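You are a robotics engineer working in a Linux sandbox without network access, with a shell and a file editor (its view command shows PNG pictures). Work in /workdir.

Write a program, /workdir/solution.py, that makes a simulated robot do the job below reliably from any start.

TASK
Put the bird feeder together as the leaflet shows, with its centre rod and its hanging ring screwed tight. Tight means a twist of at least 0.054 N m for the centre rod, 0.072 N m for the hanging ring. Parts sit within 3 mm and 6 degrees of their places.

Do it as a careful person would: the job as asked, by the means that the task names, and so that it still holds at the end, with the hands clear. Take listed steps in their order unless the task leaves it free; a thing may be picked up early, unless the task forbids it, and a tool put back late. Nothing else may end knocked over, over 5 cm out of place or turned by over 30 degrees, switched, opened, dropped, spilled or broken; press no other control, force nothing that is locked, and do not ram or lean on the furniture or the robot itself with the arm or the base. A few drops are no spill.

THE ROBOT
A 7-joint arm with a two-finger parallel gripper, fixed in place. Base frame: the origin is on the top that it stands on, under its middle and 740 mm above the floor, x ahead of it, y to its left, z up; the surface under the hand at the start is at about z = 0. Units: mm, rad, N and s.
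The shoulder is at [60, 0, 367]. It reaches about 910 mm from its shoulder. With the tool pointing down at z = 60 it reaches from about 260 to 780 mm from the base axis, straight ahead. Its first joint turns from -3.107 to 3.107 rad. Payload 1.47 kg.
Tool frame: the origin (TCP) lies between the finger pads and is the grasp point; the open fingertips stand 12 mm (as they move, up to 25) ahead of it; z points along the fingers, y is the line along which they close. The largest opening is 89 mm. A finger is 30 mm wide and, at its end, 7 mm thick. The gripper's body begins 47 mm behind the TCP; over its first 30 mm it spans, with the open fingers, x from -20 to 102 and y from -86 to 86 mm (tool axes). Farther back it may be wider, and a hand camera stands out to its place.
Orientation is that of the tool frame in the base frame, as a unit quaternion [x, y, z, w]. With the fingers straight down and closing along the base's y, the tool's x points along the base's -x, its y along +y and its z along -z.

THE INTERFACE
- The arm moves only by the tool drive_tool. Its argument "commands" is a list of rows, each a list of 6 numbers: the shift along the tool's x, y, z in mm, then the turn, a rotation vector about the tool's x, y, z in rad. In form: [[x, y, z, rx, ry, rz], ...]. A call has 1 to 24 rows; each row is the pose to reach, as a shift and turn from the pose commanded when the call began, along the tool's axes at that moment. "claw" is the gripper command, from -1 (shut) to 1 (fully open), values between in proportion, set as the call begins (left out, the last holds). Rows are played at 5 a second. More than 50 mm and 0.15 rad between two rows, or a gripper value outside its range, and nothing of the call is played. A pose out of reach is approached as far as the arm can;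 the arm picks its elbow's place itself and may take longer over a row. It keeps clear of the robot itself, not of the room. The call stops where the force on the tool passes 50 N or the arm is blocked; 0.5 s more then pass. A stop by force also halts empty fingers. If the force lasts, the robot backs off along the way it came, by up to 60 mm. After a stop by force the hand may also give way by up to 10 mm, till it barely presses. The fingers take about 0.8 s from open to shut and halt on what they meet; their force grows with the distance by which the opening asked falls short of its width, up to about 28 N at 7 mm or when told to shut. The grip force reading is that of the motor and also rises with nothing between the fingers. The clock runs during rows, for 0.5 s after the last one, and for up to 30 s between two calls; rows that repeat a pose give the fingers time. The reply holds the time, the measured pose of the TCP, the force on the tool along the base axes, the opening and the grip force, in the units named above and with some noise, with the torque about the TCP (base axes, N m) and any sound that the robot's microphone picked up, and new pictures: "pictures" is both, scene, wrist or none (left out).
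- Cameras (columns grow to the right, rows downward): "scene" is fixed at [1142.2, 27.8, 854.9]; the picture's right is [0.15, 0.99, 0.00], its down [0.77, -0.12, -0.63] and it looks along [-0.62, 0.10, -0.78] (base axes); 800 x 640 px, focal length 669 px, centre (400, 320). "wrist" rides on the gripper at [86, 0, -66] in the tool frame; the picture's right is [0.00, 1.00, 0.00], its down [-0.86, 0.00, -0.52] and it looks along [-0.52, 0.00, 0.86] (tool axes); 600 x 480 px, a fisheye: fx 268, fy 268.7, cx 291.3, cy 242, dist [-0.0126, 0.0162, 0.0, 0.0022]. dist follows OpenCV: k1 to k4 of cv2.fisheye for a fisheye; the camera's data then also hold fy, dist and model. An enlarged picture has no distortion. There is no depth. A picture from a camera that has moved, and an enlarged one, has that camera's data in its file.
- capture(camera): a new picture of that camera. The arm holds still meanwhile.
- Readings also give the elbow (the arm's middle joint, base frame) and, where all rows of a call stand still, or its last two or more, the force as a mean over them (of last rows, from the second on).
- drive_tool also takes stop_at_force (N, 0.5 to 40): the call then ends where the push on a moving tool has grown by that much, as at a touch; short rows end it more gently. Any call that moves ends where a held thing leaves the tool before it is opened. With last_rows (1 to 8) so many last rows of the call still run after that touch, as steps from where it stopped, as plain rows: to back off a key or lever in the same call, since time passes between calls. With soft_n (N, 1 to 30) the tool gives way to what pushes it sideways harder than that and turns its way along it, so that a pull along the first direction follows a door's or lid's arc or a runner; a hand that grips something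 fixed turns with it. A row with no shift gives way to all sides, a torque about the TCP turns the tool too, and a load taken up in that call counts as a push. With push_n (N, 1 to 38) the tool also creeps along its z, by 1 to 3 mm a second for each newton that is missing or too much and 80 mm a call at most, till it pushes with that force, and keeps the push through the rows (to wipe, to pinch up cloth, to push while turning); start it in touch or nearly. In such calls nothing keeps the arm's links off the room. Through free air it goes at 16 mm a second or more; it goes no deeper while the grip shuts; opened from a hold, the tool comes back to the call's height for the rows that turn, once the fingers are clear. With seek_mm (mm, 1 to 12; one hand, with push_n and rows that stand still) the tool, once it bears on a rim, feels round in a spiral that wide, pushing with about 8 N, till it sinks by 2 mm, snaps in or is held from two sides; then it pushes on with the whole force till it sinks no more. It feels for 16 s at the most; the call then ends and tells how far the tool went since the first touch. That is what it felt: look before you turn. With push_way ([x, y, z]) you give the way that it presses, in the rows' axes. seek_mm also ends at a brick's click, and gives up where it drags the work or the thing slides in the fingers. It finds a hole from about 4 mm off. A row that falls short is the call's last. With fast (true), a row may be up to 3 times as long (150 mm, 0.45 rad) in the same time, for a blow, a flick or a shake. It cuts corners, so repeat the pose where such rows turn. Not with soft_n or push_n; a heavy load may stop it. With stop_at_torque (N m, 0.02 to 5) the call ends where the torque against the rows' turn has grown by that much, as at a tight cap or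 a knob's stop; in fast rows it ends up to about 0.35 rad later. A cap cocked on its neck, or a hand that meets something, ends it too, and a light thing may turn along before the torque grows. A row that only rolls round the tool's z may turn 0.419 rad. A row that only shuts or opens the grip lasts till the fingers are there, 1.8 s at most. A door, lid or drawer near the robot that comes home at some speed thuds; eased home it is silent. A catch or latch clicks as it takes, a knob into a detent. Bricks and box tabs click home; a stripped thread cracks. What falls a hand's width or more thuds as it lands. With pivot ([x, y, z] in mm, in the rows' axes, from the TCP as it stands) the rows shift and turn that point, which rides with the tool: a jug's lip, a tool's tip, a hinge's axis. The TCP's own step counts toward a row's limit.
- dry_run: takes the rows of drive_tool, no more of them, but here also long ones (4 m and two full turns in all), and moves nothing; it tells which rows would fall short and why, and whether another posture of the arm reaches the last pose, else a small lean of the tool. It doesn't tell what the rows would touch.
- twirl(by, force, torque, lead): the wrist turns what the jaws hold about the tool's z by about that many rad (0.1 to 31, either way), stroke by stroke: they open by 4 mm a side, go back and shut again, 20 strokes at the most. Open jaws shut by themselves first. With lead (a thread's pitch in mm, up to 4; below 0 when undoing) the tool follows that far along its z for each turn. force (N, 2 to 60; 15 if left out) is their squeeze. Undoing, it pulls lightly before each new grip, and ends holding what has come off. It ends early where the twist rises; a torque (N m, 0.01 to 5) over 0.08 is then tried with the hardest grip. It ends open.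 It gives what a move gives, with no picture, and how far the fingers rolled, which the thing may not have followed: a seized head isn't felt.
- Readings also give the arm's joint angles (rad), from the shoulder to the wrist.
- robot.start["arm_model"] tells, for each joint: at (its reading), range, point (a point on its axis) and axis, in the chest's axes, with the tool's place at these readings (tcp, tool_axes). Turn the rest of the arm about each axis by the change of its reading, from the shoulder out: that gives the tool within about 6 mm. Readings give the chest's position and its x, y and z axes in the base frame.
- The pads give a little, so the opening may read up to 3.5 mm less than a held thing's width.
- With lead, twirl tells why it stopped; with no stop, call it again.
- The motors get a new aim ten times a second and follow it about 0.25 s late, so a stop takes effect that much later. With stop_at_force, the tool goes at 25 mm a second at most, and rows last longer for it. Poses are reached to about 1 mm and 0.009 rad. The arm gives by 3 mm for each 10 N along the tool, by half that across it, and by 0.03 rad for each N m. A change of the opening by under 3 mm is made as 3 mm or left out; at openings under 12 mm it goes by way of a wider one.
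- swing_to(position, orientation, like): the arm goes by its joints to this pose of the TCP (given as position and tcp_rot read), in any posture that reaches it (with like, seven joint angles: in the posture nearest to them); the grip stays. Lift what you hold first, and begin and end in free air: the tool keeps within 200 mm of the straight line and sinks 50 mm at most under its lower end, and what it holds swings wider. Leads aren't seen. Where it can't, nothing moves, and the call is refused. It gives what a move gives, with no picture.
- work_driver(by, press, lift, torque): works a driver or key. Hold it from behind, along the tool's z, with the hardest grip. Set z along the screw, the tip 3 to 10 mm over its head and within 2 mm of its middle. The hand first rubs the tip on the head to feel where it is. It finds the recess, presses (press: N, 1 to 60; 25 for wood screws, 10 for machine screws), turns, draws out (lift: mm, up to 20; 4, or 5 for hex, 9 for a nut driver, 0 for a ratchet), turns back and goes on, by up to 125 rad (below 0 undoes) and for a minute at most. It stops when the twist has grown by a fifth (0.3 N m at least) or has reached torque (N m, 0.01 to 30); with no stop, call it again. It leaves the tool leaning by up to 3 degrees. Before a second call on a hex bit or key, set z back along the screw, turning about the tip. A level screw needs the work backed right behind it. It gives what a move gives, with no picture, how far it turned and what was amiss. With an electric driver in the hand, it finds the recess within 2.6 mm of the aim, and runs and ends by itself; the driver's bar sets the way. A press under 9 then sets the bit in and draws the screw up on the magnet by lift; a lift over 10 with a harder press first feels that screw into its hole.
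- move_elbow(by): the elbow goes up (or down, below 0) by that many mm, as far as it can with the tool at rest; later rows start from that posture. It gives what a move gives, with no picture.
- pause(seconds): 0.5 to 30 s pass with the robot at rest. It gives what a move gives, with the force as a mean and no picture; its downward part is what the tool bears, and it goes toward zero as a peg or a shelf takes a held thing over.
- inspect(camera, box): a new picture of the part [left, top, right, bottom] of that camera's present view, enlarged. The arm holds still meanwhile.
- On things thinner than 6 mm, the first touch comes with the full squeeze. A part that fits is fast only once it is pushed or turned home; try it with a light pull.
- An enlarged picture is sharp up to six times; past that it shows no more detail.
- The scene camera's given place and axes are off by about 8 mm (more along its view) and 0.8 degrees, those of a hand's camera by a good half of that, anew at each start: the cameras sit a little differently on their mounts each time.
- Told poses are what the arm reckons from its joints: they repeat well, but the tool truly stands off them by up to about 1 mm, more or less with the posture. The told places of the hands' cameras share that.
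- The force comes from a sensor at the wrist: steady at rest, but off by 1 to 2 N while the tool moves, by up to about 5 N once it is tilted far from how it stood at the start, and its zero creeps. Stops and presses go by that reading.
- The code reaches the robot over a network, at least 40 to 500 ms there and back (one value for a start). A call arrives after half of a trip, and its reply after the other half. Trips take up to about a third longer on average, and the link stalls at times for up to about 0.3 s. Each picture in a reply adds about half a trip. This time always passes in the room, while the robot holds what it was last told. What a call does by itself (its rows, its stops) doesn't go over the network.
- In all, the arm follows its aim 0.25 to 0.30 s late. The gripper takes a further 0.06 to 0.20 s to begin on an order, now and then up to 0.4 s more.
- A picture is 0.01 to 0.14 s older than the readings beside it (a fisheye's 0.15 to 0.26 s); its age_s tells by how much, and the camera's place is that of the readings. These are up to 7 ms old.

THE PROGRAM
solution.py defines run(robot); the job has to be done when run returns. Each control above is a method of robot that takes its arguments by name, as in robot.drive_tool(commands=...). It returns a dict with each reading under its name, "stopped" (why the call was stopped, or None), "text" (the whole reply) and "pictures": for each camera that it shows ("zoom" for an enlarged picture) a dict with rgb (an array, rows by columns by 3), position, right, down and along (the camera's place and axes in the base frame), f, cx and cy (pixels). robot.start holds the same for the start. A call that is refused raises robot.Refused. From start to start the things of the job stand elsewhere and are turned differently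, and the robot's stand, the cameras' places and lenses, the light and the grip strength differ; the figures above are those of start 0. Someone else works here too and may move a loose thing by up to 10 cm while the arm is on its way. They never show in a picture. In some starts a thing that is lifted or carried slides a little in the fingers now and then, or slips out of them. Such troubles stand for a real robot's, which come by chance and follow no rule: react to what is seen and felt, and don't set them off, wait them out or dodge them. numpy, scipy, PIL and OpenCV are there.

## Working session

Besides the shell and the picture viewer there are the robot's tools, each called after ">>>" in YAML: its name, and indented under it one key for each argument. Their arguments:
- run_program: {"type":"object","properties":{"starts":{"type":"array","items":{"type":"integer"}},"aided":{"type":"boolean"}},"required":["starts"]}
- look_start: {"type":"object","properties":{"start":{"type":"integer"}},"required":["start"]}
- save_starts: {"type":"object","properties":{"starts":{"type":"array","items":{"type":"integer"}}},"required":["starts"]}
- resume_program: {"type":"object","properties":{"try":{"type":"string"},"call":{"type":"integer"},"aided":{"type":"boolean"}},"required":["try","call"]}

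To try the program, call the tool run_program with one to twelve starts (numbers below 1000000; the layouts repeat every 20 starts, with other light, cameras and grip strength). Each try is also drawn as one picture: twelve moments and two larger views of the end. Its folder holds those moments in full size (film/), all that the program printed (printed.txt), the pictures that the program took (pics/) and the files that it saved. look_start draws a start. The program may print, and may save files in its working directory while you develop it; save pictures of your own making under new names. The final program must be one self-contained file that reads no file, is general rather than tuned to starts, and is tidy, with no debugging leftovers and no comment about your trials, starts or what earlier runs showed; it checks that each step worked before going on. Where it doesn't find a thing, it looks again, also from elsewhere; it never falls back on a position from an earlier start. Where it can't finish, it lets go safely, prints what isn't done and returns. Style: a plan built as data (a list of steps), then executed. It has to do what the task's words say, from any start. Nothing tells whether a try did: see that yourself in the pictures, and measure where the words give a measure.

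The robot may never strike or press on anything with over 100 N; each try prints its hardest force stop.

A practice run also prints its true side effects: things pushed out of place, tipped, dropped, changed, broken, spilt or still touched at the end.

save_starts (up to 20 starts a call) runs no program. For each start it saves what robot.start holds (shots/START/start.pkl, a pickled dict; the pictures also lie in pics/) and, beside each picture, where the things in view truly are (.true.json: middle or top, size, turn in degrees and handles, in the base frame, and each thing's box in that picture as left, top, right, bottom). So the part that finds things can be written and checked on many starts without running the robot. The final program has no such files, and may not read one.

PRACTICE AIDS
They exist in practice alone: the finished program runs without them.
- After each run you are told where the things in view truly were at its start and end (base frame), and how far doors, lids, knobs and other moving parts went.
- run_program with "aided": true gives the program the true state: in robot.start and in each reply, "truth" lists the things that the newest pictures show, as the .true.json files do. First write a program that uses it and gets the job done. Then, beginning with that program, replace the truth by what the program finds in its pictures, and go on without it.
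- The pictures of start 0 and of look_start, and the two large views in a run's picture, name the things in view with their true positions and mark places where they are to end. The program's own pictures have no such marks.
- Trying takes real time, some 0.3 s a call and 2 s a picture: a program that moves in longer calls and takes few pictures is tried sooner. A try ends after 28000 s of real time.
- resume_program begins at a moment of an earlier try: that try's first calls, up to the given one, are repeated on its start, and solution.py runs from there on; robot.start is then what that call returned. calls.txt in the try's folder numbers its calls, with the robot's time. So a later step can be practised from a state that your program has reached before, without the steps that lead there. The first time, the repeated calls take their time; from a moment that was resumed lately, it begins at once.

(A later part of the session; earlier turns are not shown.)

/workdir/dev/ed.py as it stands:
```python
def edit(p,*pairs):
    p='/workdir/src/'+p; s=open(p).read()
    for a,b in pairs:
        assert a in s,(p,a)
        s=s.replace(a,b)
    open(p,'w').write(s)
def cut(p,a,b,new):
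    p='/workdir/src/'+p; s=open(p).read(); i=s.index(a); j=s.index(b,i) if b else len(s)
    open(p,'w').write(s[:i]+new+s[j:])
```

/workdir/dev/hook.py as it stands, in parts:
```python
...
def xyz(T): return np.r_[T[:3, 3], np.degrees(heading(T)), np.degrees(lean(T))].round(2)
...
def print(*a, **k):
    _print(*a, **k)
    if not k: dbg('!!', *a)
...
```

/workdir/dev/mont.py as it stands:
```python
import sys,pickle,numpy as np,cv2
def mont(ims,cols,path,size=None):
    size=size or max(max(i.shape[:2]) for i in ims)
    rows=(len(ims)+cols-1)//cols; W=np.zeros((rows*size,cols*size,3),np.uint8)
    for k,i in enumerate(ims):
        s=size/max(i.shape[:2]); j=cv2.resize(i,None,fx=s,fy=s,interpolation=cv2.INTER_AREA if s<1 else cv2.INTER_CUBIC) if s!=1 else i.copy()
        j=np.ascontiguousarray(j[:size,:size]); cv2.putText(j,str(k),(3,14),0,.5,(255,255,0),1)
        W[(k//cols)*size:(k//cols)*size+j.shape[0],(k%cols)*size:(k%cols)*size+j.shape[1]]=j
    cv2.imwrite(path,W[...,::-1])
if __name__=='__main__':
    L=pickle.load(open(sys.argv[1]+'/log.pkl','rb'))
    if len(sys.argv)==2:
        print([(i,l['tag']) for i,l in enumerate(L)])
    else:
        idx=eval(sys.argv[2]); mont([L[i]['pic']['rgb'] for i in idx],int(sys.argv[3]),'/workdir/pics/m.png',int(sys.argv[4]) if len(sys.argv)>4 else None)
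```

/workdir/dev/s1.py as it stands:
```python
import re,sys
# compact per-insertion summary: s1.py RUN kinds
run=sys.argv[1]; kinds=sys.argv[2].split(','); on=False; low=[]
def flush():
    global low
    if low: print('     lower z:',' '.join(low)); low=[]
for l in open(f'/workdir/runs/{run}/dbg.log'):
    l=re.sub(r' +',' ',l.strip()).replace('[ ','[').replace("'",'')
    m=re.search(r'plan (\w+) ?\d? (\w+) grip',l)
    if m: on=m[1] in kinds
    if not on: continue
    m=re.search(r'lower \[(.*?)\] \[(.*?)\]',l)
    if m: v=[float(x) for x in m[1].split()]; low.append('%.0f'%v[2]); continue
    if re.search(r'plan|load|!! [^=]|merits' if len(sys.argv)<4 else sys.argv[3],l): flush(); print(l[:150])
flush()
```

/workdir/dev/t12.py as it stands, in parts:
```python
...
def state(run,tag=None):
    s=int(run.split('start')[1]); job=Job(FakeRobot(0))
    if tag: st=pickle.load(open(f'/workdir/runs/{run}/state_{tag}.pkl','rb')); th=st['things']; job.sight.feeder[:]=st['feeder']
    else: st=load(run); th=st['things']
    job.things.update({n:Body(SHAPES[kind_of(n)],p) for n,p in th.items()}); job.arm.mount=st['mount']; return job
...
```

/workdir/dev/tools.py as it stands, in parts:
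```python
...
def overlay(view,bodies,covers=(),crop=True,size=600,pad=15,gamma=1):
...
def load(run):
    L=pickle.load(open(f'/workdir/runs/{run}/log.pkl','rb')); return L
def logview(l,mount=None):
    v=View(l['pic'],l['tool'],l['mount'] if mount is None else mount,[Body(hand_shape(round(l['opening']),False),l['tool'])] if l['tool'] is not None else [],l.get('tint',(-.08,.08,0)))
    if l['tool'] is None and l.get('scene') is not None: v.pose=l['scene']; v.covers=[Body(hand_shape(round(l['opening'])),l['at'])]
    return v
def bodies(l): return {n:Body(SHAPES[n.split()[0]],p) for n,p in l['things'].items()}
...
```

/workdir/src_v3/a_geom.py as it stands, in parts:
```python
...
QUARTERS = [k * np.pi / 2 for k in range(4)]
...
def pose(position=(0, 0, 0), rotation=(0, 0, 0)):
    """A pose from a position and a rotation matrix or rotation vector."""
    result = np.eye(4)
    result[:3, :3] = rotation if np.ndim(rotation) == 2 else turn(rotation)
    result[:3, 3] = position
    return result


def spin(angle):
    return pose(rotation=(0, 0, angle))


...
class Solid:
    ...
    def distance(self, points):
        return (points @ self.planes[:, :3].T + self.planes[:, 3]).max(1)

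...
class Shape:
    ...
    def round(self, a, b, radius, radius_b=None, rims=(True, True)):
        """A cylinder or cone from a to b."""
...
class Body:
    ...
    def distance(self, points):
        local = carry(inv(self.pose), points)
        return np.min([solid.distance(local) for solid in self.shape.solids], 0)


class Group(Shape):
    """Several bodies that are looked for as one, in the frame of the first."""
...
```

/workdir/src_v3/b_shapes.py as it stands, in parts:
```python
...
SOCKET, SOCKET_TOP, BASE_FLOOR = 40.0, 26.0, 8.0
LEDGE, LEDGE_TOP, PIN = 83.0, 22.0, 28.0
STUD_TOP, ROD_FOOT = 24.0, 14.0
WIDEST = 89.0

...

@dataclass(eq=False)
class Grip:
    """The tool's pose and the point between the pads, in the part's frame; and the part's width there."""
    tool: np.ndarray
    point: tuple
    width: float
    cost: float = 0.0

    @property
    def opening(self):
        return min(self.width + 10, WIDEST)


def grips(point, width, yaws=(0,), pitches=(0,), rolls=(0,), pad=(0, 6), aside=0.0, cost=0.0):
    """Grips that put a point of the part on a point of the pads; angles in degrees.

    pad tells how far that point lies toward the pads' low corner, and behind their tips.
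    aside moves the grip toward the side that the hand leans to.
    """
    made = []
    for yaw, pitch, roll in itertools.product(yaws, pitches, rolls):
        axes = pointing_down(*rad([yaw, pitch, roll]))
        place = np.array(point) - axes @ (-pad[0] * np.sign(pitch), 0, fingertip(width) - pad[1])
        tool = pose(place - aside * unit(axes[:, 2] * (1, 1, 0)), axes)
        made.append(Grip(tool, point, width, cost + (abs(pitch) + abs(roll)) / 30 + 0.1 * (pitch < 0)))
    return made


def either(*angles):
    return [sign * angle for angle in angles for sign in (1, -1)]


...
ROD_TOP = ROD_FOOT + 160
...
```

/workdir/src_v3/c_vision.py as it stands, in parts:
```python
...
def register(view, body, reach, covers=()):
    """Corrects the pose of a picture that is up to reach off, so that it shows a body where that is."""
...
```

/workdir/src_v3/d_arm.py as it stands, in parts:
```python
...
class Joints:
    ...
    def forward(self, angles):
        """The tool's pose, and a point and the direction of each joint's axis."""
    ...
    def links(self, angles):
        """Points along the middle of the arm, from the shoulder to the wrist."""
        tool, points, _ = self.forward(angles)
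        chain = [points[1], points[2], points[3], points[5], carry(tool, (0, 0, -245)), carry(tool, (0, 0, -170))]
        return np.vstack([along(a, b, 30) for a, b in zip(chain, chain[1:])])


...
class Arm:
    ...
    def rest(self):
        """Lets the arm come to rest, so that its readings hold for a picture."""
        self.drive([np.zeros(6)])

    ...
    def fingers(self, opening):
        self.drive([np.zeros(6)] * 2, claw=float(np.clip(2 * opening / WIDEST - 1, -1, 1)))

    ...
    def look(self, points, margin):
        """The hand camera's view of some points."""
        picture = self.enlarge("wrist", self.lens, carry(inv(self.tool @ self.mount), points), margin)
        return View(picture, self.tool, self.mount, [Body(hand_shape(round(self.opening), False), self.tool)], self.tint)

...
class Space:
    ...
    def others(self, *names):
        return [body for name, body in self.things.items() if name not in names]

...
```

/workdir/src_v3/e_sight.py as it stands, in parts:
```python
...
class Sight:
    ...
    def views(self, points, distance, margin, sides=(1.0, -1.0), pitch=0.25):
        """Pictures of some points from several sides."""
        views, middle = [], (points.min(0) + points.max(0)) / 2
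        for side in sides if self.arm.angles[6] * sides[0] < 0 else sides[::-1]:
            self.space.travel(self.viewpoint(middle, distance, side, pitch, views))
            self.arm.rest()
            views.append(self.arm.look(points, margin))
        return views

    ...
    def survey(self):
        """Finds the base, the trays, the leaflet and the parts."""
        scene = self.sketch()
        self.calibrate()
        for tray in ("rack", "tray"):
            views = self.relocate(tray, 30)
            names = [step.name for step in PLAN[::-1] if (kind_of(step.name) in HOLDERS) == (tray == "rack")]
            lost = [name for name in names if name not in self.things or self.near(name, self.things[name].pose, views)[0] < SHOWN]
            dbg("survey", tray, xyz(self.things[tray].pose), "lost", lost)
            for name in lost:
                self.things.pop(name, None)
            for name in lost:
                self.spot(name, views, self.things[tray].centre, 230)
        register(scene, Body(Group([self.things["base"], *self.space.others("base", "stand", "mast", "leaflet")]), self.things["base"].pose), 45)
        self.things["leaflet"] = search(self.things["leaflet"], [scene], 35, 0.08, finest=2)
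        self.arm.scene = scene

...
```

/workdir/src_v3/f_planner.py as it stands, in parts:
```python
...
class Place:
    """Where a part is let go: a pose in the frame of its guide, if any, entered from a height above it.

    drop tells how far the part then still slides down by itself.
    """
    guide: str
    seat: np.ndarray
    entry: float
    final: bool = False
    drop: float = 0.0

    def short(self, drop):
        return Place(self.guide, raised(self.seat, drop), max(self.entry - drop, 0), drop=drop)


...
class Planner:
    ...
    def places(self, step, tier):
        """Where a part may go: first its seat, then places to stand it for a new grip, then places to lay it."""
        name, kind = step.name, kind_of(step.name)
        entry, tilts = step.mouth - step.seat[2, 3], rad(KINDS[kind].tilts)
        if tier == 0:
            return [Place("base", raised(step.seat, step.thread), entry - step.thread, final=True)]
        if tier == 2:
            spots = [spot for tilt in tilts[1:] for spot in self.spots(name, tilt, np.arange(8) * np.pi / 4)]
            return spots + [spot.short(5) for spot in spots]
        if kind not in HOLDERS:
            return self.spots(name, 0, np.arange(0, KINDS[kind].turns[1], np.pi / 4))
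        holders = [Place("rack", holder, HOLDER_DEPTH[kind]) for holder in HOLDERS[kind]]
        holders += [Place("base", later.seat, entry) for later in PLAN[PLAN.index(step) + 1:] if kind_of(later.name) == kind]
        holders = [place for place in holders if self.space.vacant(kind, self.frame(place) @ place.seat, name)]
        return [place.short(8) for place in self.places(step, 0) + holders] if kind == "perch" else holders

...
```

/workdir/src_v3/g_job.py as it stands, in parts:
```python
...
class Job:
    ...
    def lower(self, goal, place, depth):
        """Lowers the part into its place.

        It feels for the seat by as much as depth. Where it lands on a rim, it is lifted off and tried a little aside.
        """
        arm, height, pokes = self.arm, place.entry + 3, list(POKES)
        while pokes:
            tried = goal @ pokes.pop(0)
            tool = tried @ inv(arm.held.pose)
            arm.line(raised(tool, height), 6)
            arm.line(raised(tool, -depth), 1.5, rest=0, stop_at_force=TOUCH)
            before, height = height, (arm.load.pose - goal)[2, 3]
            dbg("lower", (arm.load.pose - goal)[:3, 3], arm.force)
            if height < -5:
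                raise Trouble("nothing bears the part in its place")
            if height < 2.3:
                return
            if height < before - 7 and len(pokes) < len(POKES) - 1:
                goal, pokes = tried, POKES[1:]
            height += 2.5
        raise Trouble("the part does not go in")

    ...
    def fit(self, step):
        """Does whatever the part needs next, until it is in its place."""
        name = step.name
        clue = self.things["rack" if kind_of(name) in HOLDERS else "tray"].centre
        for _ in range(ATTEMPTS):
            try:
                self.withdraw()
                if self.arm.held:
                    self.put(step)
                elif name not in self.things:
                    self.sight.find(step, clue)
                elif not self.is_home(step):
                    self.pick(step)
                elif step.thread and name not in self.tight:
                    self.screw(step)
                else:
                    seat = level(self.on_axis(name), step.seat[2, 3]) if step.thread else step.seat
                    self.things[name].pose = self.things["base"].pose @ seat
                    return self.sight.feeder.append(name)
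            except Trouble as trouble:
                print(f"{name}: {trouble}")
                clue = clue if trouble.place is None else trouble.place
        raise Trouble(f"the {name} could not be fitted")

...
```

```bash
cd /workdir/dev && python3 - <<'EOF'
from ed import *
cut('b_shapes.py','@dataclass(eq=False)\nclass Step:',None,'''@dataclass(eq=False)
class Step:
    """A part goes to its seat in the base's frame, down through a mouth at that height.

    From as high as play over its seat, it slides home by itself. The last mm of the way,
    as many as thread says, are screwed; twist is the least that counts as tight.
    """
    name: str
    seat: np.ndarray
    mouth: float
    play: float = PLAY
    thread: float = 0.0
    twist: float = 0.0


def on_each_side(kind, seat, mouth, play):
    return [Step(f"{kind} {k}", spin(QUARTERS[side]) @ seat, mouth, play) for k, side in enumerate((0, 2, 1, 3), 1)]


PLAN = [
    Step("rod 1", pose((0, 0, ROD_FOOT)), STUD_TOP, thread=4, twist=0.054),
    Step("cone", pose((0, 0, BASE_FLOOR)), ROD_TOP, play=14),
    *on_each_side("post", pose((SOCKET, SOCKET, BASE_FLOOR)), SOCKET_TOP, play=6),
    *on_each_side("pane", pose((0, SOCKET, SOCKET_TOP)), BASE_FLOOR + 100, play=14),
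    *on_each_side("perch", pose((0, LEDGE, 8)), LEDGE_TOP, play=5),
    Step("frame", pose((0, 0, 101)), ROD_TOP, play=3),
    Step("roof", pose((0, 0, 116)), ROD_TOP, play=8),
    Step("washer", pose((0, 0, 156)), ROD_TOP, play=5),
    Step("ring", pose((0, 0, 163)), ROD_TOP, thread=7, twist=0.072),
]
''')
edit('b_shapes.py',('''STUD_TOP, ROD_FOOT = 24.0, 14.0
WIDEST = 89.0''','''STUD_TOP, ROD_FOOT, ROD_TOP = 24.0, 14.0, 174.0
WIDEST = 89.0
PLAY = 2.3'''))
edit('f_planner.py',('''    drop tells how far the part then still slides down by itself.
    """
    guide: str
    seat: np.ndarray
    entry: float
''','''    It may stop short of that by play. drop tells how far it is meant to slide on down by itself.
    """
    guide: str
    seat: np.ndarray
    entry: float
    play: float = PLAY
'''),
('entry - step.thread, final=True)','entry - step.thread, step.play, final=True)'),
('Place("base", later.seat, entry) for','Place("base", later.seat, entry, step.play) for'))
edit('g_job.py',('if height < 2.3:','if height < place.play:'))
edit('e_sight.py',('''            self.arm.rest()
            views.append(self.arm.look(points, margin))''','''            if self.arm.held:
                self.arm.rest()
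            else:
                self.arm.fingers(WIDEST)
            views.append(self.arm.look(points, margin))'''),
('''        register(scene, Body(Group([self.things["base"], *self.space.others("base", "stand", "mast", "leaflet")]), self.things["base"].pose), 45)
''','''        measured = [self.things["base"], *self.space.others("base", "stand", "mast", "leaflet")]
        register(scene, Body(Group(measured), measured[0].pose), 45)
'''))
EOF
cd /workdir; for s in 3 5 6 8; do echo "== $s"; python3 dev/s1.py 020_start$s perch,cone,frame,washer,roof 'plan|load|!! [^=]' | cut -c1-120; done
```

```text
== 3
#104 p21 plan cone final grip 8 [796.04 50.25 52.31 119.58]
#119 p25 load 0.90 [0.18 -0.23 0.02] [0.16 -0.16 -0.34] [0.94/285, 0.73/62]
     lower z: 0
#497 p96 plan perch 1 final grip 4 [432.06 298.94 55.9 -44.84]
#512 p100 load 0.86 [0.04 -0.17 0.19] [1.1 0.06 0.17] [0.78/163, 0.98/122]
     lower z: 14 14 14 14 14 14 14 14 14 14 14 14 14 14 14
#542 p100 !! perch 1: the part does not go in
#548 p103 load 0.90 [-0.16 -0.26 -0.08] [8.92 -0.07 0.04] [0.85/168, 0.98/108]
#548 p103 replan (True, base)
#553 p106 load 0.92 [-0.14 0.22 0.04] [-0.13 -0.03 0.03] [0.88/172, 0.98/126]
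     lower z: 0
#560 p108 plan perch 2 final grip 3 [398.92 265.61 55.9 135.16]
#574 p112 load 0.89 [0.23 -0.8 -0.07] [0.56 -0.49 0.84] [0.86/159, 0.98/47]
     lower z: 1
#581 p114 plan perch 3 final grip 19 [368.24 232.74 56.08 141.86]
#596 p118 load 0.94 [0.1 -0.4 0.1] [0.16 -0.15 -0.03] [0.92/158, 0.96/124]
     lower z: 13 0
#605 p120 plan perch 4 final grip 4 [332.64 198.96 55.9 -44.84]
#621 p124 load 0.91 [0.03 -0.75 0.32] [0.07 -0. 0.85] [0.94/136, 0.84/56]
     lower z: 1
#628 p126 plan frame final grip 49 [874.88 -65.16 45.14 8. ]
#643 p130 load 0.91 [0.46 0.03 0.24] [-0.16 0.3 0.04] [0.97/315, 0.84/271]
     lower z: 1
#652 p132 plan roof final grip 0 [700.53 -73.66 54.87 0.41]
#668 p136 load 0.86 [0.04 -0.36 0.07] [0.05 0. -0.02] [0.87/367, 0.85/265]
     lower z: 0
#676 p138 plan washer final grip 1 [813.99 -147.07 32.73 -13.86]
#689 p142 load 0.94 [-0.76 0.47 0.25] [-1.02 -0.28 -1.6 ] [0.93/227, 0.96/56]
     lower z: 2
== 5
#100 p19 plan cone final grip 8 [391.42 -160.76 52.31 -22.17]
#110 p20 !! cone: the fingers did not close on the part
#110 p20 plan cone final grip 8 [390.39 -162.97 52.39 -37.17]
#113 p21 !! cone: the part is not where it was seen
#119 p23 plan cone final grip 8 [421.26 -165.39 52.31 -31.38]
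#132 p27 load 0.90 [0.17 -0.41 -0.33] [-0.04 0.03 -0.32] [0.90/273, 0.00/0]
     lower z: 0
#509 p106 plan perch 1 final grip 4 [639.84 216.13 55.9 45.15]
#523 p110 load 0.93 [0.31 -0.36 -0.34] [-4.94 -0.01 0.28] [0.93/133, 0.94/96]
#523 p110 replan (False, base)
#528 p113 load 0.93 [-0.06 0.04 0.02] [-0.14 0.08 0.11] [0.94/136, 0.92/75]
     lower z: -0
#535 p115 plan perch 2 final grip 3 [614.73 241.12 55.9 45.15]
#549 p119 load 0.86 [1.6 5.19 -0.11] [-10.71 0.56 -4.57] [0.86/167, 0.20/7]
#549 p119 replan (True, base)
#554 p122 load 0.84 [-0.04 -1.48 -0.28] [1.6 -0.63 2.37] [0.83/150, 0.87/47]
     lower z: -0
#561 p124 plan perch 3 final grip 17 [580.64 273.02 56.82 50.39]
#574 p128 load 0.98 [1.65 -1.02 -0.11] [-5.09 1.53 0.16] [0.98/166, 0.99/109]
#574 p128 replan (True, base)
#579 p131 load 0.93 [0.32 -0.47 -0.13] [-0.05 -0.3 -0.12] [0.92/150, 0.94/113]
     lower z: 0
#596 p136 plan perch 4 None grip 53 [577.58 462.39 26.47 -34.38]
#609 p139 load 0.98 [-0.65 0.96 -0.43] [-0.54 -0.37 -0.5 ] [0.99/180, 0.12/4]
     lower z: -1
#632 p145 plan perch 4 base grip 36 [531.48 -57.53 28.58 89.23]
#646 p149 load 0.75 [0.31 -0.56 0.18] [-6.4 -5.36 -2.52] [0.86/162, 0.51/78]
#646 p149 replan (False, None)
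#651 p151 load 0.90 [-2.32 1.44 0.09] [-1.32 -0.8 -1.61] [0.91/169, 0.88/98]
     lower z: 1
#674 p157 plan perch 4 base grip 36 [531. -53.67 29.01 92.14]
#688 p161 load 0.82 [-0.17 0.24 0.17] [0.1 0.18 -0.69] [0.89/174, 0.63/60]
     lower z: 5 5 0
#699 p163 plan frame final grip 57 [285.95 -244.1 44.78 -58.99]
#714 p167 load 0.97 [0.07 0.14 -0.21] [-0.02 -0.18 0.08] [0.98/366, 0.95/261]
     lower z: 0
#723 p169 plan roof final grip 6 [258.62 -75.39 56.02 -24.79]
#738 p173 load 0.86 [2.15 3.08 -0.33] [0.11 -0.06 0.96] [0.74/141, 0.95/196]
     lower z: 1
#746 p175 plan washer final grip 4 [198.22 -193.56 32.97 -56.72]
#761 p179 load 0.95 [-1.42 1.11 -0.27] [1.17 -0.54 0.32] [0.96/183, 0.88/26]
     lower z: 1
== 6
#98 p19 plan cone final grip 8 [784. -34.79 52.31 104.7 ]
#114 p23 load 0.91 [0.07 0.1 -0.31] [-0.14 0.13 -0.17] [0.93/276, 0.74/38]
     lower z: 0
#315 p75 plan perch 1 final grip 4 [416.55 222.78 55.9 -49.63]
#330 p79 load 0.92 [0.07 -0.43 -0.28] [0.37 -0.04 0.03] [0.90/145, 0.95/116]
     lower z: 13 13 13 0
#343 p81 plan perch 2 final grip 3 [380.74 192.34 55.9 130.37]
#357 p85 load 0.95 [0.18 -0.73 -0.44] [1. -0.16 0.77] [0.93/137, 0.98/62]
     lower z: 0
#364 p87 plan perch 3 final grip 19 [347.42 162.15 56.08 137.07]
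#379 p91 load 0.93 [0.07 -0.44 -0.29] [0.93 -0.11 0.09] [0.91/154, 0.95/102]
     lower z: 0
#386 p93 plan perch 4 final grip 4 [309.13 131.45 55.9 -49.63]
#400 p97 load 0.85 [0.03 -0.55 -0.13] [0.02 0.45 0.67] [0.85/155, 0.20/5]
     lower z: 1
#407 p99 plan frame final grip 27 [873.21 -139.85 45.14 -15.15]
#421 p103 load 0.82 [0.25 0.15 -0.24] [0.07 -0.13 0.16] [0.95/319, 0.67/281]
     lower z: 2
#430 p105 plan roof final grip 0 [701.23 -170.67 54.87 -12.01]
#446 p109 load 0.81 [0.15 -0.53 -0.29] [-0.03 10.02 -0.15] [0.89/389, 0.71/276]
#446 p109 replan (True, base)
#451 p112 load 0.80 [0.17 -0.02 -0.06] [0.1 0. 0.2] [0.90/384, 0.65/273]
     lower z: 1
#459 p114 plan washer final grip 3 [818.16 -229.34 32.97 -16.44]
#472 p118 load 0.97 [-0.58 0.18 -0.28] [0.33 0.16 -1.69] [0.96/205, 1.00/56]
     lower z: 0
== 8
#103 p19 plan cone final grip 8 [783.73 -23.25 52.31 110.62]
#117 p23 load 0.84 [-0.46 0.51 -0.11] [-0.13 0.13 -0.21] [0.85/270, 0.79/71]
     lower z: 151 151 0
#308 p73 plan perch 1 final grip 6 [433.96 229.01 55.21 -44.83]
#323 p77 load 0.91 [0.05 -0.15 -0.08] [-0.36 -0.21 -0.15] [0.87/171, 0.96/129]
     lower z: 0
#339 p82 plan perch 2 None grip 37 [209.79 128.55 29.17 40.9 ]
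#352 p85 load 0.92 [-0.06 -0.02 0.08] [0.37 0.22 -0.14] [0.96/133, 0.89/168]
     lower z: -0
#375 p91 !! perch 2: no grip is in reach
#375 p91 plan perch 2 final grip 3 [333.41 127.85 55.9 135.17]
#390 p95 load 0.86 [0.39 2.16 -0.21] [-6.28 -0.57 0.78] [0.80/160, 0.98/79]
#390 p95 replan (True, base)
#395 p98 load 0.94 [0.24 -0.73 -0.12] [0.45 -0.25 0.41] [0.92/150, 0.99/54]
     lower z: 1
#413 p103 plan perch 3 rack grip 36 [383.47 310.84 32.49 135.13]
#428 p107 load 0.93 [-0.19 -0.41 0.16] [0.24 -0.2 -1.82] [0.92/166, 0.96/95]
     lower z: 0
#435 p109 plan perch 3 final grip 19 [434.92 227.97 56.55 142.5 ]
#450 p113 load 0.88 [1.65 -0.76 0. ] [-4.67 1.13 0.24] [0.85/168, 0.94/109]
#450 p113 replan (False, rack)
#457 p116 load 0.89 [0.19 0.87 -0.1 ] [1.42 -0.57 -0.55] [0.88/161, 0.89/79]
     lower z: 0
#464 p118 plan perch 3 final grip 19 [434.64 228.14 56.36 142.58]
#478 p122 load 0.91 [-0.02 -0.38 -0.1 ] [0.71 -0.39 0.1 ] [0.86/159, 0.97/115]
     lower z: 13 13 0
#489 p124 plan perch 4 final grip 4 [366.07 161.31 55.9 -44.82]
#504 p128 load 0.92 [0.1 -0.18 0.19] [-0.43 0.56 1.01] [0.91/153, 0.93/54]
     lower z: 13 14 15 0
#517 p130 plan frame final grip 51 [875.48 -126.45 44.66 17.46]
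#525 p131 !! frame: the fingers met something on their way
#525 p131 plan frame final grip 18 [876.62 -122.57 45.02 -27.54]
#539 p135 load 0.95 [0.18 0.2 -0.06] [-0.14 0.61 0.09] [0.92/345, 0.99/282]
     lower z: 0
#548 p137 plan roof final grip 0 [707.52 -162.72 54.87 -12.8 ]
#563 p141 load 0.79 [0.12 -0.24 0. ] [0.01 0. -0.29] [0.90/373, 0.65/278]
     lower z: 0
#571 p143 plan washer final grip 3 [827.53 -216.04 32.97 -14.99]
#584 p147 load 0.89 [-0.11 0.11 -0.03] [-0.97 -0.47 -1.04] [0.89/223, 0.92/27]
     lower z: -0
```

```bash
cd /workdir; grep -n -A6 'plan frame' runs/020_start8/dbg.log | cut -c1-160 | head -20; sed -n '518,530p' runs/020_start8/calls.log | cut -c1-330; ls runs/020_start8; grep -n -A8 'plan cone' runs/020_start5/dbg.log | cut -c1-160 | head -20; sed -n '101,111p' runs/020_start5/calls.log | cut -c1-300
```

```text
229:#517 p130 plan frame final grip 51 [ 875.48 -126.45   44.66   17.46]
230-#521 p131 confirm frame 0.98 [ 0.79 -0.17  0.35  0.  ]
231-#525 p131 !! frame: the fingers met something on their way
232:#525 p131 plan frame final grip 18 [ 876.62 -122.57   45.02  -27.54]
233-#529 p132 confirm frame 0.98 [-0.48  0.22  0.16 -0.07]
234-#532 p132 gap 21.2 [0.3 0.6 0.7]
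235-#539 p135 side view 0.76 [0.13 0.18 1.41] [ 0.02  2.39 -0.06]
236-#539 p135 load 0.95 [ 0.18  0.2  -0.06] [-0.14  0.61  0.09] ['0.92/345', '0.99/282']
237-#543 p135 lower [ 0.36 -0.06  0.48] [-0.2 -0.1  1.1]
238-#548 p137 follow base 0.95 [-0.06  0.07  0.5  -0.07]
518 drive_tool {'claw': -0.29438202247191014} 2 [0. 0. 0. 0. 0. 0.] -> 988.4 [636.8, 80.5, 118.7] f [0.2, -0.1, -0.1] m [-0.01, 0.03, -0.03] gap 31.2 q [ 0.23  0.88 -0.04  1.33 -0.15  1.24  1.14] ['mean force: [0.24, -0.27, -0.16]'] 6.8s
519 swing_to {'position': [837.4613408544178, -138.40448387046933, 92.15761890595755]} 0  -> 991.7 [838.2, -138.8, 92.3] f [0.2, 0.7, 0.3] m [-0.11, 0.05, -0.07] gap 31.2 q [-0.41  1.2   0.34  1.15  0.4   0.27 -1.04] [] 2.2s
520 drive_tool {} 1 [0. 0. 0. 0. 0. 0.] -> 992.5 [838.1, -138.3, 92.2] f [0.1, 0.8, 0.4] m [-0.12, 0.05, -0.08] gap 31.2 q [-0.41  1.2   0.34  1.15  0.4   0.27 -1.03] ['mean force: [0.16, 0.76, 0.43]'] 0.5s
521 inspect {'camera': 'wrist', 'box': [175, 136, 417, 378]} pic 131
522 drive_tool {} 1 [ 0.63  0.29 22.09  0.    0.   -0.  ] -> 993.9 [851.6, -133.7, 75.6] f [0.2, 0.5, 0.1] m [-0.08, 0.05, -0.04] gap 31.2 q [-0.37  1.29  0.32  1.01  0.38  0.31 -1.01] [] 0.9s
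523 drive_tool {'stop_at_force': 7} 11 [ 0.01  0.12 39.99 -0.    0.    0.  ] -> 996.7 [880.2, -131.1, 59.0] f [0.4, 0.7, -0.4] m [-0.09, 0.02, -0.06] gap 31.2 q [-0.28  1.55  0.26  0.57  0.33  0.45 -0.92] ['the forearm leant on something, up to 49 N', 'hardest press of base, trunk or arm so far: 48 N', 'stops so far: 1', 'stoppe
524 drive_tool {} 4 [  0.   0. -25.   0.  -0.   0.] -> 998.1 [863.8, -135.7, 76.2] f [0.1, 0.3, 0.1] m [-0.05, 0.01, -0.03] gap 31.2 q [-0.35  1.35  0.3   0.9   0.36  0.33 -0.99] ['the forearm leant on something, up to 8 N', 'hardest press of base, trunk or arm so far: 48 N', 'stops so far: 1'] 1.0s
525 drive_tool {} 5 [  0.25   0.04 -37.13  -0.    -0.    -0.  ] -> 999.7 [841.4, -142.7, 105.1] f [0.1, 0.8, 0.0] m [-0.11, 0.0, -0.09] gap 31.2 q [-0.42  1.18  0.34  1.15  0.39  0.26 -1.04] ['mean force: [-0.11, 0.67, 0.19]', 'hardest press of base, trunk or arm so far: 48 N', 'stops so far: 1'] 1.0s
526 swing_to {'position': [841.2798294455132, -104.13891486460106, 142.51082462267385]} 0  -> 1007.3 [841.0, -104.0, 142.5] f [-0.1, 1.1, 0.5] m [-0.12, 0.03, -0.11] gap 31.2 q [ 0.07  1.05 -0.28  1.29 -0.31  0.2   0.77] ['hardest press of base, trunk or arm so far: 48 N', 'stops so far: 1'] 4.7s
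527 drive_tool {} 3 [-32.08  -0.03  38.35   0.     0.     0.  ] -> 1008.5 [841.3, -103.9, 93.1] f [-0.2, 0.8, 0.2] m [-0.1, 0.0, -0.08] gap 31.2 q [ 0.08  1.17 -0.31  1.23 -0.29  0.14  0.81] ['hardest press of base, trunk or arm so far: 48 N', 'stops so far: 1'] 0.9s
528 drive_tool {} 1 [0. 0. 0. 0. 0. 0.] -> 1009.3 [841.1, -103.9, 92.9] f [-0.2, 0.8, 0.3] m [-0.1, 0.0, -0.08] gap 31.2 q [ 0.08  1.17 -0.31  1.23 -0.3   0.14  0.81] ['mean force: [-0.01, 0.83, 0.35]', 'hardest press of base, trunk or arm so far: 48 N', 'stops so far: 1'] 0.6s
529 inspect {'camera': 'wrist', 'box': [183, 144, 404, 366]} pic 132
530 drive_tool {} 1 [-0.34  0.03 21.69 -0.   -0.    0.  ] -> 1010.7 [853.3, -110.7, 75.7] f [0.2, 1.1, -0.3] m [-0.16, -0.02, -0.12] gap 31.2 q [ 0.05  1.26 -0.3   1.09 -0.28  0.18  0.79] ['hardest press of base, trunk or arm so far: 48 N', 'stops so far: 1'] 0.9s
calls.log
calls.txt
dbg.log
film
film.png
log.pkl
pics
printed.txt
solution.py
state_cone.pkl
state_frame.pkl
state_pane1.pkl
state_pane2.pkl
state_pane3.pkl
state_pane4.pkl
state_perch1.pkl
state_perch2.pkl
state_perch3.pkl
state_perch4.pkl
state_post1.pkl
state_post2.pkl
state_post3.pkl
state_post4.pkl
state_ring.pkl
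state_rod1.pkl
state_roof.pkl
state_survey.pkl
state_washer.pkl
52:#100 p19 plan cone final grip 8 [ 391.42 -160.76   52.31  -22.17]
53-#104 p20 confirm cone 0.99 [ 0.16 -0.13  0.07  0.  ]
54-#107 p20 gap 0.0 [ 0.2 -0.4 -0.1]
55-#110 p20 !! cone: the fingers did not close on the part
56:#110 p20 plan cone final grip 8 [ 390.39 -162.97   52.39  -37.17]
57-#113 p21 confirm cone 0.02 [-1.1   1.64  0.02  0.  ]
58-#113 p21 !! cone: the part is not where it was seen
59-#119 p23 follow tray 0.97 [ 0.95  1.03  0.66 -0.13]
60-#119 p23 above cone 0.03 [-0.67  1.35  0.65] 0.05 4.3
61-#119 p23 spot cone 0.89 [ 413.41 -160.6     4.    -16.38    0.  ]
62:#119 p23 plan cone final grip 8 [ 421.26 -165.39   52.31  -31.38]
63-#122 p24 confirm cone 0.99 [ 0.23 -0.31  0.04  0.03]
64-#125 p24 gap 18.5 [ 0.  -0.2 -0.2]
65-#131 p26 follow base 0.89 [-0.24 -0.05 -0.3   0.12]
66-#132 p27 side view 0.84 [ 1.1  -0.14  2.4 ] [-3.73 -2.31  0.74]
67-#132 p27 load 0.90 [ 0.17 -0.41 -0.33] [-0.04  0.03 -0.32] ['0.90/273', '0.00/0']
68-#138 p27 lower [ 0.35 -0.59  0.17] [-0.1 -0.2  0.1]
69-#143 p29 follow base 0.80 [ 0.25  0.15 -0.   -0.04]
70-#143 p29 above cone 0.96 [ 0.47 -0.4  -0.12] 0.58 0.6
101 drive_tool {'claw': -0.348314606741573} 2 [0. 0. 0. 0. 0. 0.] -> 261.7 [424.8, 63.1, 222.6] f [0.1, 0.1, -0.1] m [-0.02, 0.02, 0.0] gap 28.5 q [ 0.14 -0.17  0.03  2.55  0.01  0.76 -0.43] ['mean force: [0.08, 0.14, -0.15]'] 3.6s
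102 swing_to {'position': [431.3035101183212, -177.00789973738281, 96.91350630958837]} 0  -> 264.1 [431.6, -177.4, 96.7] f [0.3, -0.2, 0.4] m [0.0, -0.01, -0.01] gap 28.8 q [-0.42  0.79 -0.01  1.64 -0.02  1.48 -0.03] [] 1.9s
103 drive_tool {} 1 [0. 0. 0. 0. 0. 0.] -> 265.2 [431.5, -177.2, 96.6] f [0.3, -0.3, 0.5] m [0.02, -0.02, -0.03] gap 28.8 q [-0.42  0.79 -0.01  1.64 -0.02  1.48 -0.03] ['mean force: [0.3, -0.24, 0.45]'] 1.0s
104 inspect {'camera': 'wrist', 'box': [226, 136, 353, 263]} pic 20
105 drive_tool {} 1 [-0.05  0.04 21.83 -0.   -0.   -0.  ] -> 267.3 [417.5, -171.4, 81.0] f [0.1, -0.1, -0.3] m [0.03, 0.03, 0.0] gap 28.5 q [-0.42  0.79 -0.01  1.71 -0.02  1.42 -0.03] [] 1.6s
106 drive_tool {'stop_at_force': 7} 12 [-0.02  0.01 40.   -0.    0.   -0.  ] -> 270.6 [391.7, -161.4, 52.4] f [0.1, -0.3, -0.2] m [0.04, 0.02, -0.03] gap 28.5 q [-0.42  0.79 -0.01  1.82 -0.02  1.31 -0.03] [] 2.8s
107 drive_tool {'claw': -1.0} 2 [0. 0. 0. 0. 0. 0.] -> 272.4 [391.8, -161.4, 52.5] f [0.2, -0.4, -0.1] m [0.06, 0.03, -0.02] gap 0.0 q [-0.42  0.79 -0.01  1.82 -0.02  1.31 -0.03] ['mean force: [0.19, -0.31, -0.08]'] 1.5s
108 drive_tool {'claw': -0.348314606741573} 2 [0. 0. 0. 0. 0. 0.] -> 274.1 [391.8, -161.4, 52.4] f [0.2, -0.3, -0.1] m [0.04, 0.02, -0.02] gap 28.8 q [-0.42  0.79 -0.01  1.82 -0.02  1.31 -0.03] ['mean force: [0.19, -0.31, -0.09]'] 1.6s
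109 drive_tool {} 4 [  0.16   0.21 -25.25  -0.    -0.     0.  ] -> 275.9 [407.7, -167.6, 70.4] f [0.2, 0.1, -0.4] m [0.01, 0.05, 0.01] gap 28.8 q [-0.42  0.78 -0.01  1.75 -0.02  1.38 -0.03] [] 1.4s
110 drive_tool {} 5 [  0.03   0.03 -37.04  -0.    -0.    -0.  ] -> 277.8 [431.7, -176.8, 97.2] f [-0.2, 0.0, -0.4] m [0.02, 0.01, -0.01] gap 28.8 q [-0.42  0.79 -0.01  1.63 -0.02  1.48 -0.03] ['mean force: [-0.2, -0.05, -0.22]'] 1.4s
111 drive_tool {} 4 [-1.56 13.34  1.6   0.18  0.    0.19] -> 281.0 [424.0, -188.6, 96.4] f [0.1, -0.5, -0.2] m [0.07, 0.02, -0.04] gap 28.8 q [-0.49  0.78 -0.04  1.65  0.11  1.47  0.06] [] 2.8s
```

```bash
cd /workdir; grep -l 'leant\|hardest press' runs/*/calls.log; grep -h 'leant' runs/0{17,18,19,20}*/calls.log | cut -c1-60,170-520 | head; cat dev/t12.py; sed -n '523p' runs/020_start8/calls.log; ls runs/020_start8/film runs/020_start8/pics | head -30
```

```text
runs/020_start8/calls.log
523 drive_tool {'stop_at_force': 7} 11 [ 0.01  0.12 39.99 -01.55  0.26  0.57  0.33  0.45 -0.92] ['the forearm leant on something, up to 49 N', 'hardest press of base, trunk or arm so far: 48 N', 'stops so far: 1', 'stopped in row 11: the arm was blocked (forearm on something outside); the commanded pose is now the measured one'] 1.9s
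524 drive_tool {} 4 [  0.   0. -25.   0.  -0.   0.] -> 998.133 -0.99] ['the forearm leant on something, up to 8 N', 'hardest press of base, trunk or arm so far: 48 N', 'stops so far: 1'] 1.0s
from t11 import *
def state(run,tag=None):
    s=int(run.split('start')[1]); job=Job(FakeRobot(0))
    if tag: st=pickle.load(open(f'/workdir/runs/{run}/state_{tag}.pkl','rb')); th=st['things']; job.sight.feeder[:]=st['feeder']
    else: st=load(run); th=st['things']
    job.things.update({n:Body(SHAPES[kind_of(n)],p) for n,p in th.items()}); job.arm.mount=st['mount']; return job
if __name__=='__main__':
    job=state('017_start1'); report(job,'post 4'); report(job,'perch 2')
    job=state('017_start5'); step=PLAN[6]; report(job,'pane 1',job.things['base'].pose@step.seat,102*UP)
    print(xyz(job.things['leaflet'].pose),xyz(job.things['base'].pose))
523 drive_tool {'stop_at_force': 7} 11 [ 0.01  0.12 39.99 -0.    0.    0.  ] -> 996.7 [880.2, -131.1, 59.0] f [0.4, 0.7, -0.4] m [-0.09, 0.02, -0.06] gap 31.2 q [-0.28  1.55  0.26  0.57  0.33  0.45 -0.92] ['the forearm leant on something, up to 49 N', 'hardest press of base, trunk or arm so far: 48 N', 'stops so far: 1', 'stopped in row 11: the arm was blocked (forearm on something outside); the commanded pose is now the measured one'] 1.9s
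runs/020_start8/film:
00_0s.png
01_50s.png
02_109s.png
03_159s.png
04_221s.png
05_314s.png
06_441s.png
07_613s.png
08_854s.png
09_1000s.png
10_1167s.png
11_1339s.png

runs/020_start8/pics:
000_scene.json
000_scene.png
000_wrist.json
000_wrist.png
002_scene.json
002_scene.png
006_zoom.json
006_zoom.png
009_zoom.json
009_zoom.png
013_zoom.json
013_zoom.png
016_zoom.json
016_zoom.png
020_zoom.json
```

```bash
cd /workdir/dev; cat t11.py | head -40; cat > t30.py <<'EOF'
from t12 import *
job=state('020_start8','perch4')
q=np.array([-0.28,1.55,0.26,0.57,0.33,0.45,-0.92])
J=job.arm.joints
tool,pts,axes=J.forward(q)
print(tool[:3,3]); print(pts); print(axes)
L=J.links(q)
for n,b in job.things.items():
    d=b.distance(L); 
    if d.min()<130: print(n, d.min().round(1), L[d.argmin()], xyz(b.pose))
EOF
python3 t30.py
```

```text
from t7 import *
from collections import Counter
def why(job,name,part,grip,lift):
    P=job.planner; tool,wide=part@grip.tool,grip.opening
    if tool[2,2]>-.45: return 'tilt'
    if abs(P.joints.wrist_turn(tool))>WRIST_LIMIT: return 'wrist'
    checks=[(tool,wide,.7),(shifted(tool,lift),grip.width,3),(backed(tool,HOVER),wide,5),(tool,grip.width,.7)]+[(shifted(tool,h*unit(lift)),grip.width,2) for h in np.arange(12,norm(lift),20)]+[(backed(tool,d),wide,2) for d in (15,35)]
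    for k,(at,o,m) in enumerate(checks):
        b=Body(hand_shape(round(o)),at)
        if b.vertices[:,2].min()<m: return 'table'
        for n,other in job.things.items():
            need=m+ROUGHLY_KNOWN.get(n,0)
            if n!=name and gap_between(b,other,need)<need: return '%s@%d'%(n,k)
    post=[P.joints.solve(at) for at,_,_ in checks[:3]]
    if any(a is None for a in post): return 'ik'+''.join('x' if a is None else '-' for a in post)
    if not all(job.space.links_clear(a,5) for a in post): return 'links'
    if np.ptp(post,axis=0).max()>.9: return 'ptp'
    return 'ok'
def report(job,name,part=None,lift=None):
    kind=kind_of(name); part=job.things[name].pose if part is None else part; lift=job.planner.lift(name) if lift is None else lift
    print(name,xyz(part),'lift',lift)
    for k,g in enumerate(KINDS[kind].grips):
        c=Counter(why(job,name,part@a,g,lift) for a in KINDS[kind].symmetries)
        if set(c)!={'tilt'} and (kind!='frame' or k<22): print('  g%d'%k,dict(c))
if __name__=='__main__':
    job=nominal(int(sys.argv[1])); name=sys.argv[2]
    for step in PLAN:
        if step.name==name: break
        job.things[step.name].pose=job.things['base'].pose@step.seat
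    print({n:xyz(b.pose)[[0,1,3]] for n,b in job.things.items() if n in ('base','rack','tray','leaflet')})
    report(job,name)
    if len(sys.argv)>3: report(job,name,job.things['base'].pose@step.seat,(step.mouth-step.seat[2,3]+20)*UP)
[ 880.43 -131.83   57.95]
[[  60.1     0.11  367.  ]
 [  60.1     0.11  367.  ]
 [ 341.66  -80.81  373.1 ]
 [ 346.39  -68.17  322.41]
 [ 674.53 -130.45  213.74]
 [ 674.53 -130.45  213.74]
 [ 786.49 -159.39  171.32]]
[[ 0.    0.    1.  ]
 [ 0.28  0.96  0.  ]
 [ 0.96 -0.28  0.02]
 [ 0.26  0.93  0.26]
 [ 0.86 -0.1  -0.5 ]
 [ 0.39  0.77  0.51]
 [ 0.63  0.18 -0.76]]
stand -53.0 [ 60.1    0.11 367.  ] [0. 0. 0. 0. 0.]
leaflet 98.8 [346.39 -68.17 322.41] [ 488.8  -151.86    0.    129.18    0.  ]
rod 1 108.9 [ 537.81 -104.5   259.02] [553.99   8.93  14.    32.17   0.  ]
post 2 114.8 [ 647.19 -125.26  222.8 ] [ 549.14  -47.43    8.   -139.92    0.  ]
post 4 114.8 [ 647.19 -125.26  222.8 ] [610.35   4.08   8.   -49.92   0.  ]
pane 2 121.2 [ 647.19 -125.26  222.8 ] [ 579.74  -21.67   26.   -139.92    0.  ]
pane 3 125.9 [ 619.84 -120.07  231.85] [523.38 -16.82  26.   130.08   0.  ]
pane 4 125.9 [ 619.84 -120.07  231.85] [584.59  34.69  26.   -49.92   0.  ]
```

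View /workdir/runs/020_start8/film/09_1000s.png

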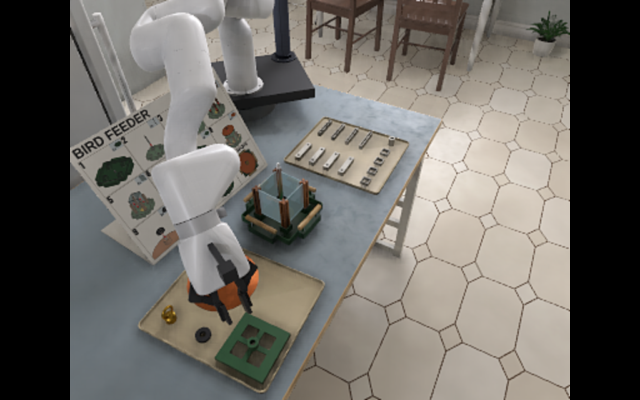

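```bash
cd /workdir/dev; cat tools.py | head -60; cat v.py; ls ../shots | head -30; ls ../shots/8 ../shots/8/pics; python3 - <<'EOF'
import json
t=json.load(open('/workdir/shots/8/pics/000_scene.true.json'))
for x in (t if isinstance(t,list) else t.get('things',t)): print(str(x)[:250])
EOF
```

```text
import sys,pickle,glob,json; sys.path.insert(0,'/workdir/dev')
import numpy as np
np.set_printoptions(precision=2,suppress=True,linewidth=200)
for f in sorted(glob.glob('/workdir/src/*.py')): exec(compile(open(f).read(),f,'exec'),globals())
from mont import mont
M0=np.array([[0,1,0],[-.8557,0,-.5175],[-.5175,0,.8557]]).T; m0=np.array([86,0,-66.])
def overlay(view,bodies,covers=(),crop=True,size=600,pad=15,gamma=1):
    U=[view.project(visible_edges(b,view,covers,3)[0]) for b in bodies]; A=np.vstack(U)
    lo,hi=np.zeros(2,int),view.size
    if crop and len(A): lo=np.maximum(A.min(0)-pad,0).astype(int); hi=np.minimum(A.max(0)+pad,view.size).astype(int)
    im=view.rgb[lo[1]:hi[1],lo[0]:hi[0]]; k=size/max(im.shape[:2]); im=cv2.resize(im,None,fx=k,fy=k,interpolation=cv2.INTER_CUBIC)
    if gamma!=1: im=(255*(im/255.)**gamma).astype(np.uint8)
    for j,V in enumerate(U):
        for u in (V-lo+.5)*k-.5: cv2.circle(im,tuple((u*16).astype(int).tolist()),11,[(255,0,255),(0,255,255),(255,255,0)][j%3],-1,16,4)
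    return im
def oldview(l,cal=pickle.load(open('/workdir/dev/cal0.pkl','rb'))):
    if l['camera']=='scene': return View(l['pic'])
    T=told_pose(l['pic'])[:3,:3]@M0.T
    return View(l['pic'],pose(l['pic']['position']-T@m0-[1.2,-1.2,0],T),pose(m0+cal[3:],turn(cal[:3])@M0))
def start(s): return pickle.load(open(f'/workdir/shots/{s}/start.pkl','rb'))
def truth(s): return json.load(open(f'/workdir/shots/{s}/pics/000_scene.true.json'))['things']
def show(ims,cols=3,size=None): mont(ims,min(cols,len(ims)),'/workdir/pics/m.png',size)
def xyz(T): return np.r_[T[:3,3],np.degrees(heading(T)),np.degrees(lean(T))]
def load(run):
    L=pickle.load(open(f'/workdir/runs/{run}/log.pkl','rb')); return L
def logview(l,mount=None):
    v=View(l['pic'],l['tool'],l['mount'] if mount is None else mount,[Body(hand_shape(round(l['opening']),False),l['tool'])] if l['tool'] is not None else [],l.get('tint',(-.08,.08,0)))
    if l['tool'] is None and l.get('scene') is not None: v.pose=l['scene']; v.covers=[Body(hand_shape(round(l['opening'])),l['at'])]
    return v
def bodies(l): return {n:Body(SHAPES[n.split()[0]],p) for n,p in l['things'].items()}
class FakeRobot:
    def __init__(s,n): s.start=start(n)
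def fake(n,things=None,mount=None,tool=None):
    arm=Arm(FakeRobot(n)); sp=Space(arm)
    if things: sp.things.update({k:Body(SHAPES[k.split()[0]],p.copy()) for k,p in things.items()})
    if mount is not None: arm.mount=mount
    if tool is not None: arm.tool=tool; arm.angles=arm.joints.solve(tool)
    return arm,sp
def dbg(*a): print(*a)
from tools import *
# v.py run idx,idx,.. [raw]  : logged pictures with the model (as known when taken) drawn in
L=load(sys.argv[1]); ims=[]; raw=len(sys.argv)>3 and 'r' in sys.argv[3]; nxt=len(sys.argv)>3 and 'n' in sys.argv[3]
for i in eval('['+sys.argv[2]+']'):
    l=L['views'][i]; v=logview(l); src=L['views'][i+1] if nxt and i+1<len(L['views']) else (dict(things=L['things']) if nxt else l)
    B=[b for n,b in bodies(src).items() if n not in('stand','mast','leaflet')]
    if l['held']: B.append(Body(SHAPES[l['held'][0]],l.get('at',l['tool'])@l['held'][1]))
    im=cv2.resize(v.rgb,(600,600*v.size[1]//v.size[0])); im=(255*(im/255.)**.75).astype(np.uint8); k=600/v.size[0]
    if not raw:
        for j,b in enumerate(B):
            P=visible_edges(b,v,[o for o in B if o is not b],5)[0]
            for u in (v.project(P)+.5)*k-.5: cv2.circle(im,tuple((u*16).astype(int).tolist()),12,(255,0,255) if not(l['held'] and b is B[-1]) else (0,255,255),-1,16,4)
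    cv2.putText(im,'%d #%d'%(i,l['call']),(5,20),0,.6,(255,255,0),2); ims.append(im)
show(ims,int(sys.argv[4]) if len(sys.argv)>4 else 3)
0
1
2
20
21
22
23
24
25
26
28
29
3
4
41
44
45
48
5
6
8
9
../shots/8:
pics
start.pkl

../shots/8/pics:
000_scene.json
000_scene.png
000_scene.true.json
000_wrist.json
000_wrist.png
000_wrist.true.json
{'name': 'feeder base', 'centre': [553.0, 12.0, 13.0], 'size': [182.0, 182.0, 26.0], 'yaw': 134.0, 'tilt': 0, 'foot_top_z': [0.0, 26.0], 'box': [276, 292, 405, 391]}
{'name': 'seed cone', 'centre': [787.0, -32.0, 21.0], 'size': [54.0, 51.0, 34.0], 'yaw': 137.0, 'tilt': 0, 'foot_top_z': [4.0, 38.0], 'box': [331, 452, 371, 490]}
{'name': 'grooved post', 'centre': [502.0, 255.0, 54.0], 'size': [16.0, 16.0, 100.0], 'yaw': 135.0, 'tilt': 0, 'foot_top_z': [4.0, 104.0], 'box': [467, 243, 484, 293]}
{'name': 'clear pane', 'centre': [231.0, 221.0, 44.0], 'size': [71.0, 3.0, 80.0], 'yaw': 135.0, 'tilt': 0, 'foot_top_z': [4.0, 84.0], 'box': [399, 165, 417, 212]}
{'name': 'perch', 'centre': [329.0, 124.0, 25.0], 'size': [88.0, 12.0, 42.0], 'yaw': 135.0, 'tilt': 0, 'foot_top_z': [4.0, 46.0], 'box': [358, 215, 387, 250]}
{'name': 'grooved post', 'centre': [468.0, 289.0, 54.0], 'size': [16.0, 16.0, 100.0], 'yaw': 135.0, 'tilt': 0, 'foot_top_z': [4.0, 104.0], 'box': [481, 227, 495, 276]}
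{'name': 'clear pane', 'centre': [264.0, 255.0, 44.0], 'size': [71.0, 3.0, 80.0], 'yaw': 135.0, 'tilt': 0, 'foot_top_z': [4.0, 84.0], 'box': [420, 171, 439, 219]}
{'name': 'perch', 'centre': [362.0, 157.0, 25.0], 'size': [88.0, 12.0, 42.0], 'yaw': 135.0, 'tilt': 0, 'foot_top_z': [4.0, 46.0], 'box': [381, 222, 410, 257]}
{'name': 'grooved post', 'centre': [434.0, 323.0, 54.0], 'size': [16.0, 16.0, 100.0], 'yaw': 135.0, 'tilt': 0, 'foot_top_z': [4.0, 104.0], 'box': [492, 212, 506, 261]}
{'name': 'clear pane', 'centre': [298.0, 288.0, 44.0], 'size': [71.0, 3.0, 80.0], 'yaw': 135.0, 'tilt': 0, 'foot_top_z': [4.0, 84.0], 'box': [442, 177, 461, 226]}
{'name': 'perch', 'centre': [224.0, 104.0, 5.0], 'size': [88.0, 12.0, 42.0], 'yaw': 131.0, 'tilt': 85, 'foot_top_z': [-3.0, 12.0], 'box': [333, 204, 371, 231]}
{'name': 'grooved post', 'centre': [400.0, 356.0, 54.0], 'size': [16.0, 16.0, 100.0], 'yaw': 135.0, 'tilt': 0, 'foot_top_z': [4.0, 104.0], 'box': [502, 198, 516, 246]}
{'name': 'clear pane', 'centre': [331.0, 321.0, 44.0], 'size': [71.0, 3.0, 80.0], 'yaw': 135.0, 'tilt': 0, 'foot_top_z': [4.0, 84.0], 'box': [465, 184, 484, 233]}
{'name': 'perch', 'centre': [428.0, 224.0, 25.0], 'size': [88.0, 12.0, 42.0], 'yaw': 135.0, 'tilt': 0, 'foot_top_z': [4.0, 46.0], 'box': [429, 237, 456, 274]}
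{'name': 'top frame', 'centre': [881.0, -125.0, 16.0], 'size': [105.0, 105.0, 23.0], 'yaw': 137.0, 'tilt': 0, 'foot_top_z': [4.0, 27.0], 'box': [231, 500, 353, 616]}
{'name': 'copper roof', 'centre': [708.0, -162.0, 24.0], 'size': [156.0, 156.0, 40.0], 'yaw': 137.0, 'tilt': 0, 'foot_top_z': [4.0, 44.0], 'box': [187, 402, 302, 499]}
```

```bash
cd /workdir/dev; cat > t31.py <<'EOF'
from tools import *
L=load('020_start8')
for i,l in enumerate(L['views'][:4]): print(i,l['tool'] is None,l['call'])
l=[x for x in L['views'] if x['tool'] is None][0]
last=[x for x in L['views'] if x['tool'] is None][5]
v=logview(l); v.pose=last['scene']; v.covers=[]
B=bodies(last)
print(xyz(B['leaflet'].pose))
im=overlay(v,[B['leaflet'],B['base'],B['tray']],size=1000)
cv2.imwrite('/workdir/pics/m.png',im[...,::-1])
EOF
python3 t31.py; grep -n 'leaflet' ../runs/020_start8/*.txt | head -5 | cut -c1-400; grep -h -o '"name": "[a-z ]*leaflet[^}]*' ../shots/*/pics/*.true.json | head -3;  sed -n '523p' ../runs/020_start8/calls.txt | cut -c1-600
```

```text
0 True 0
1 True 2
2 False 5
3 False 8
[ 488.8  -151.86    0.    129.18    0.  ]
523 996.7 s drive_tool
```

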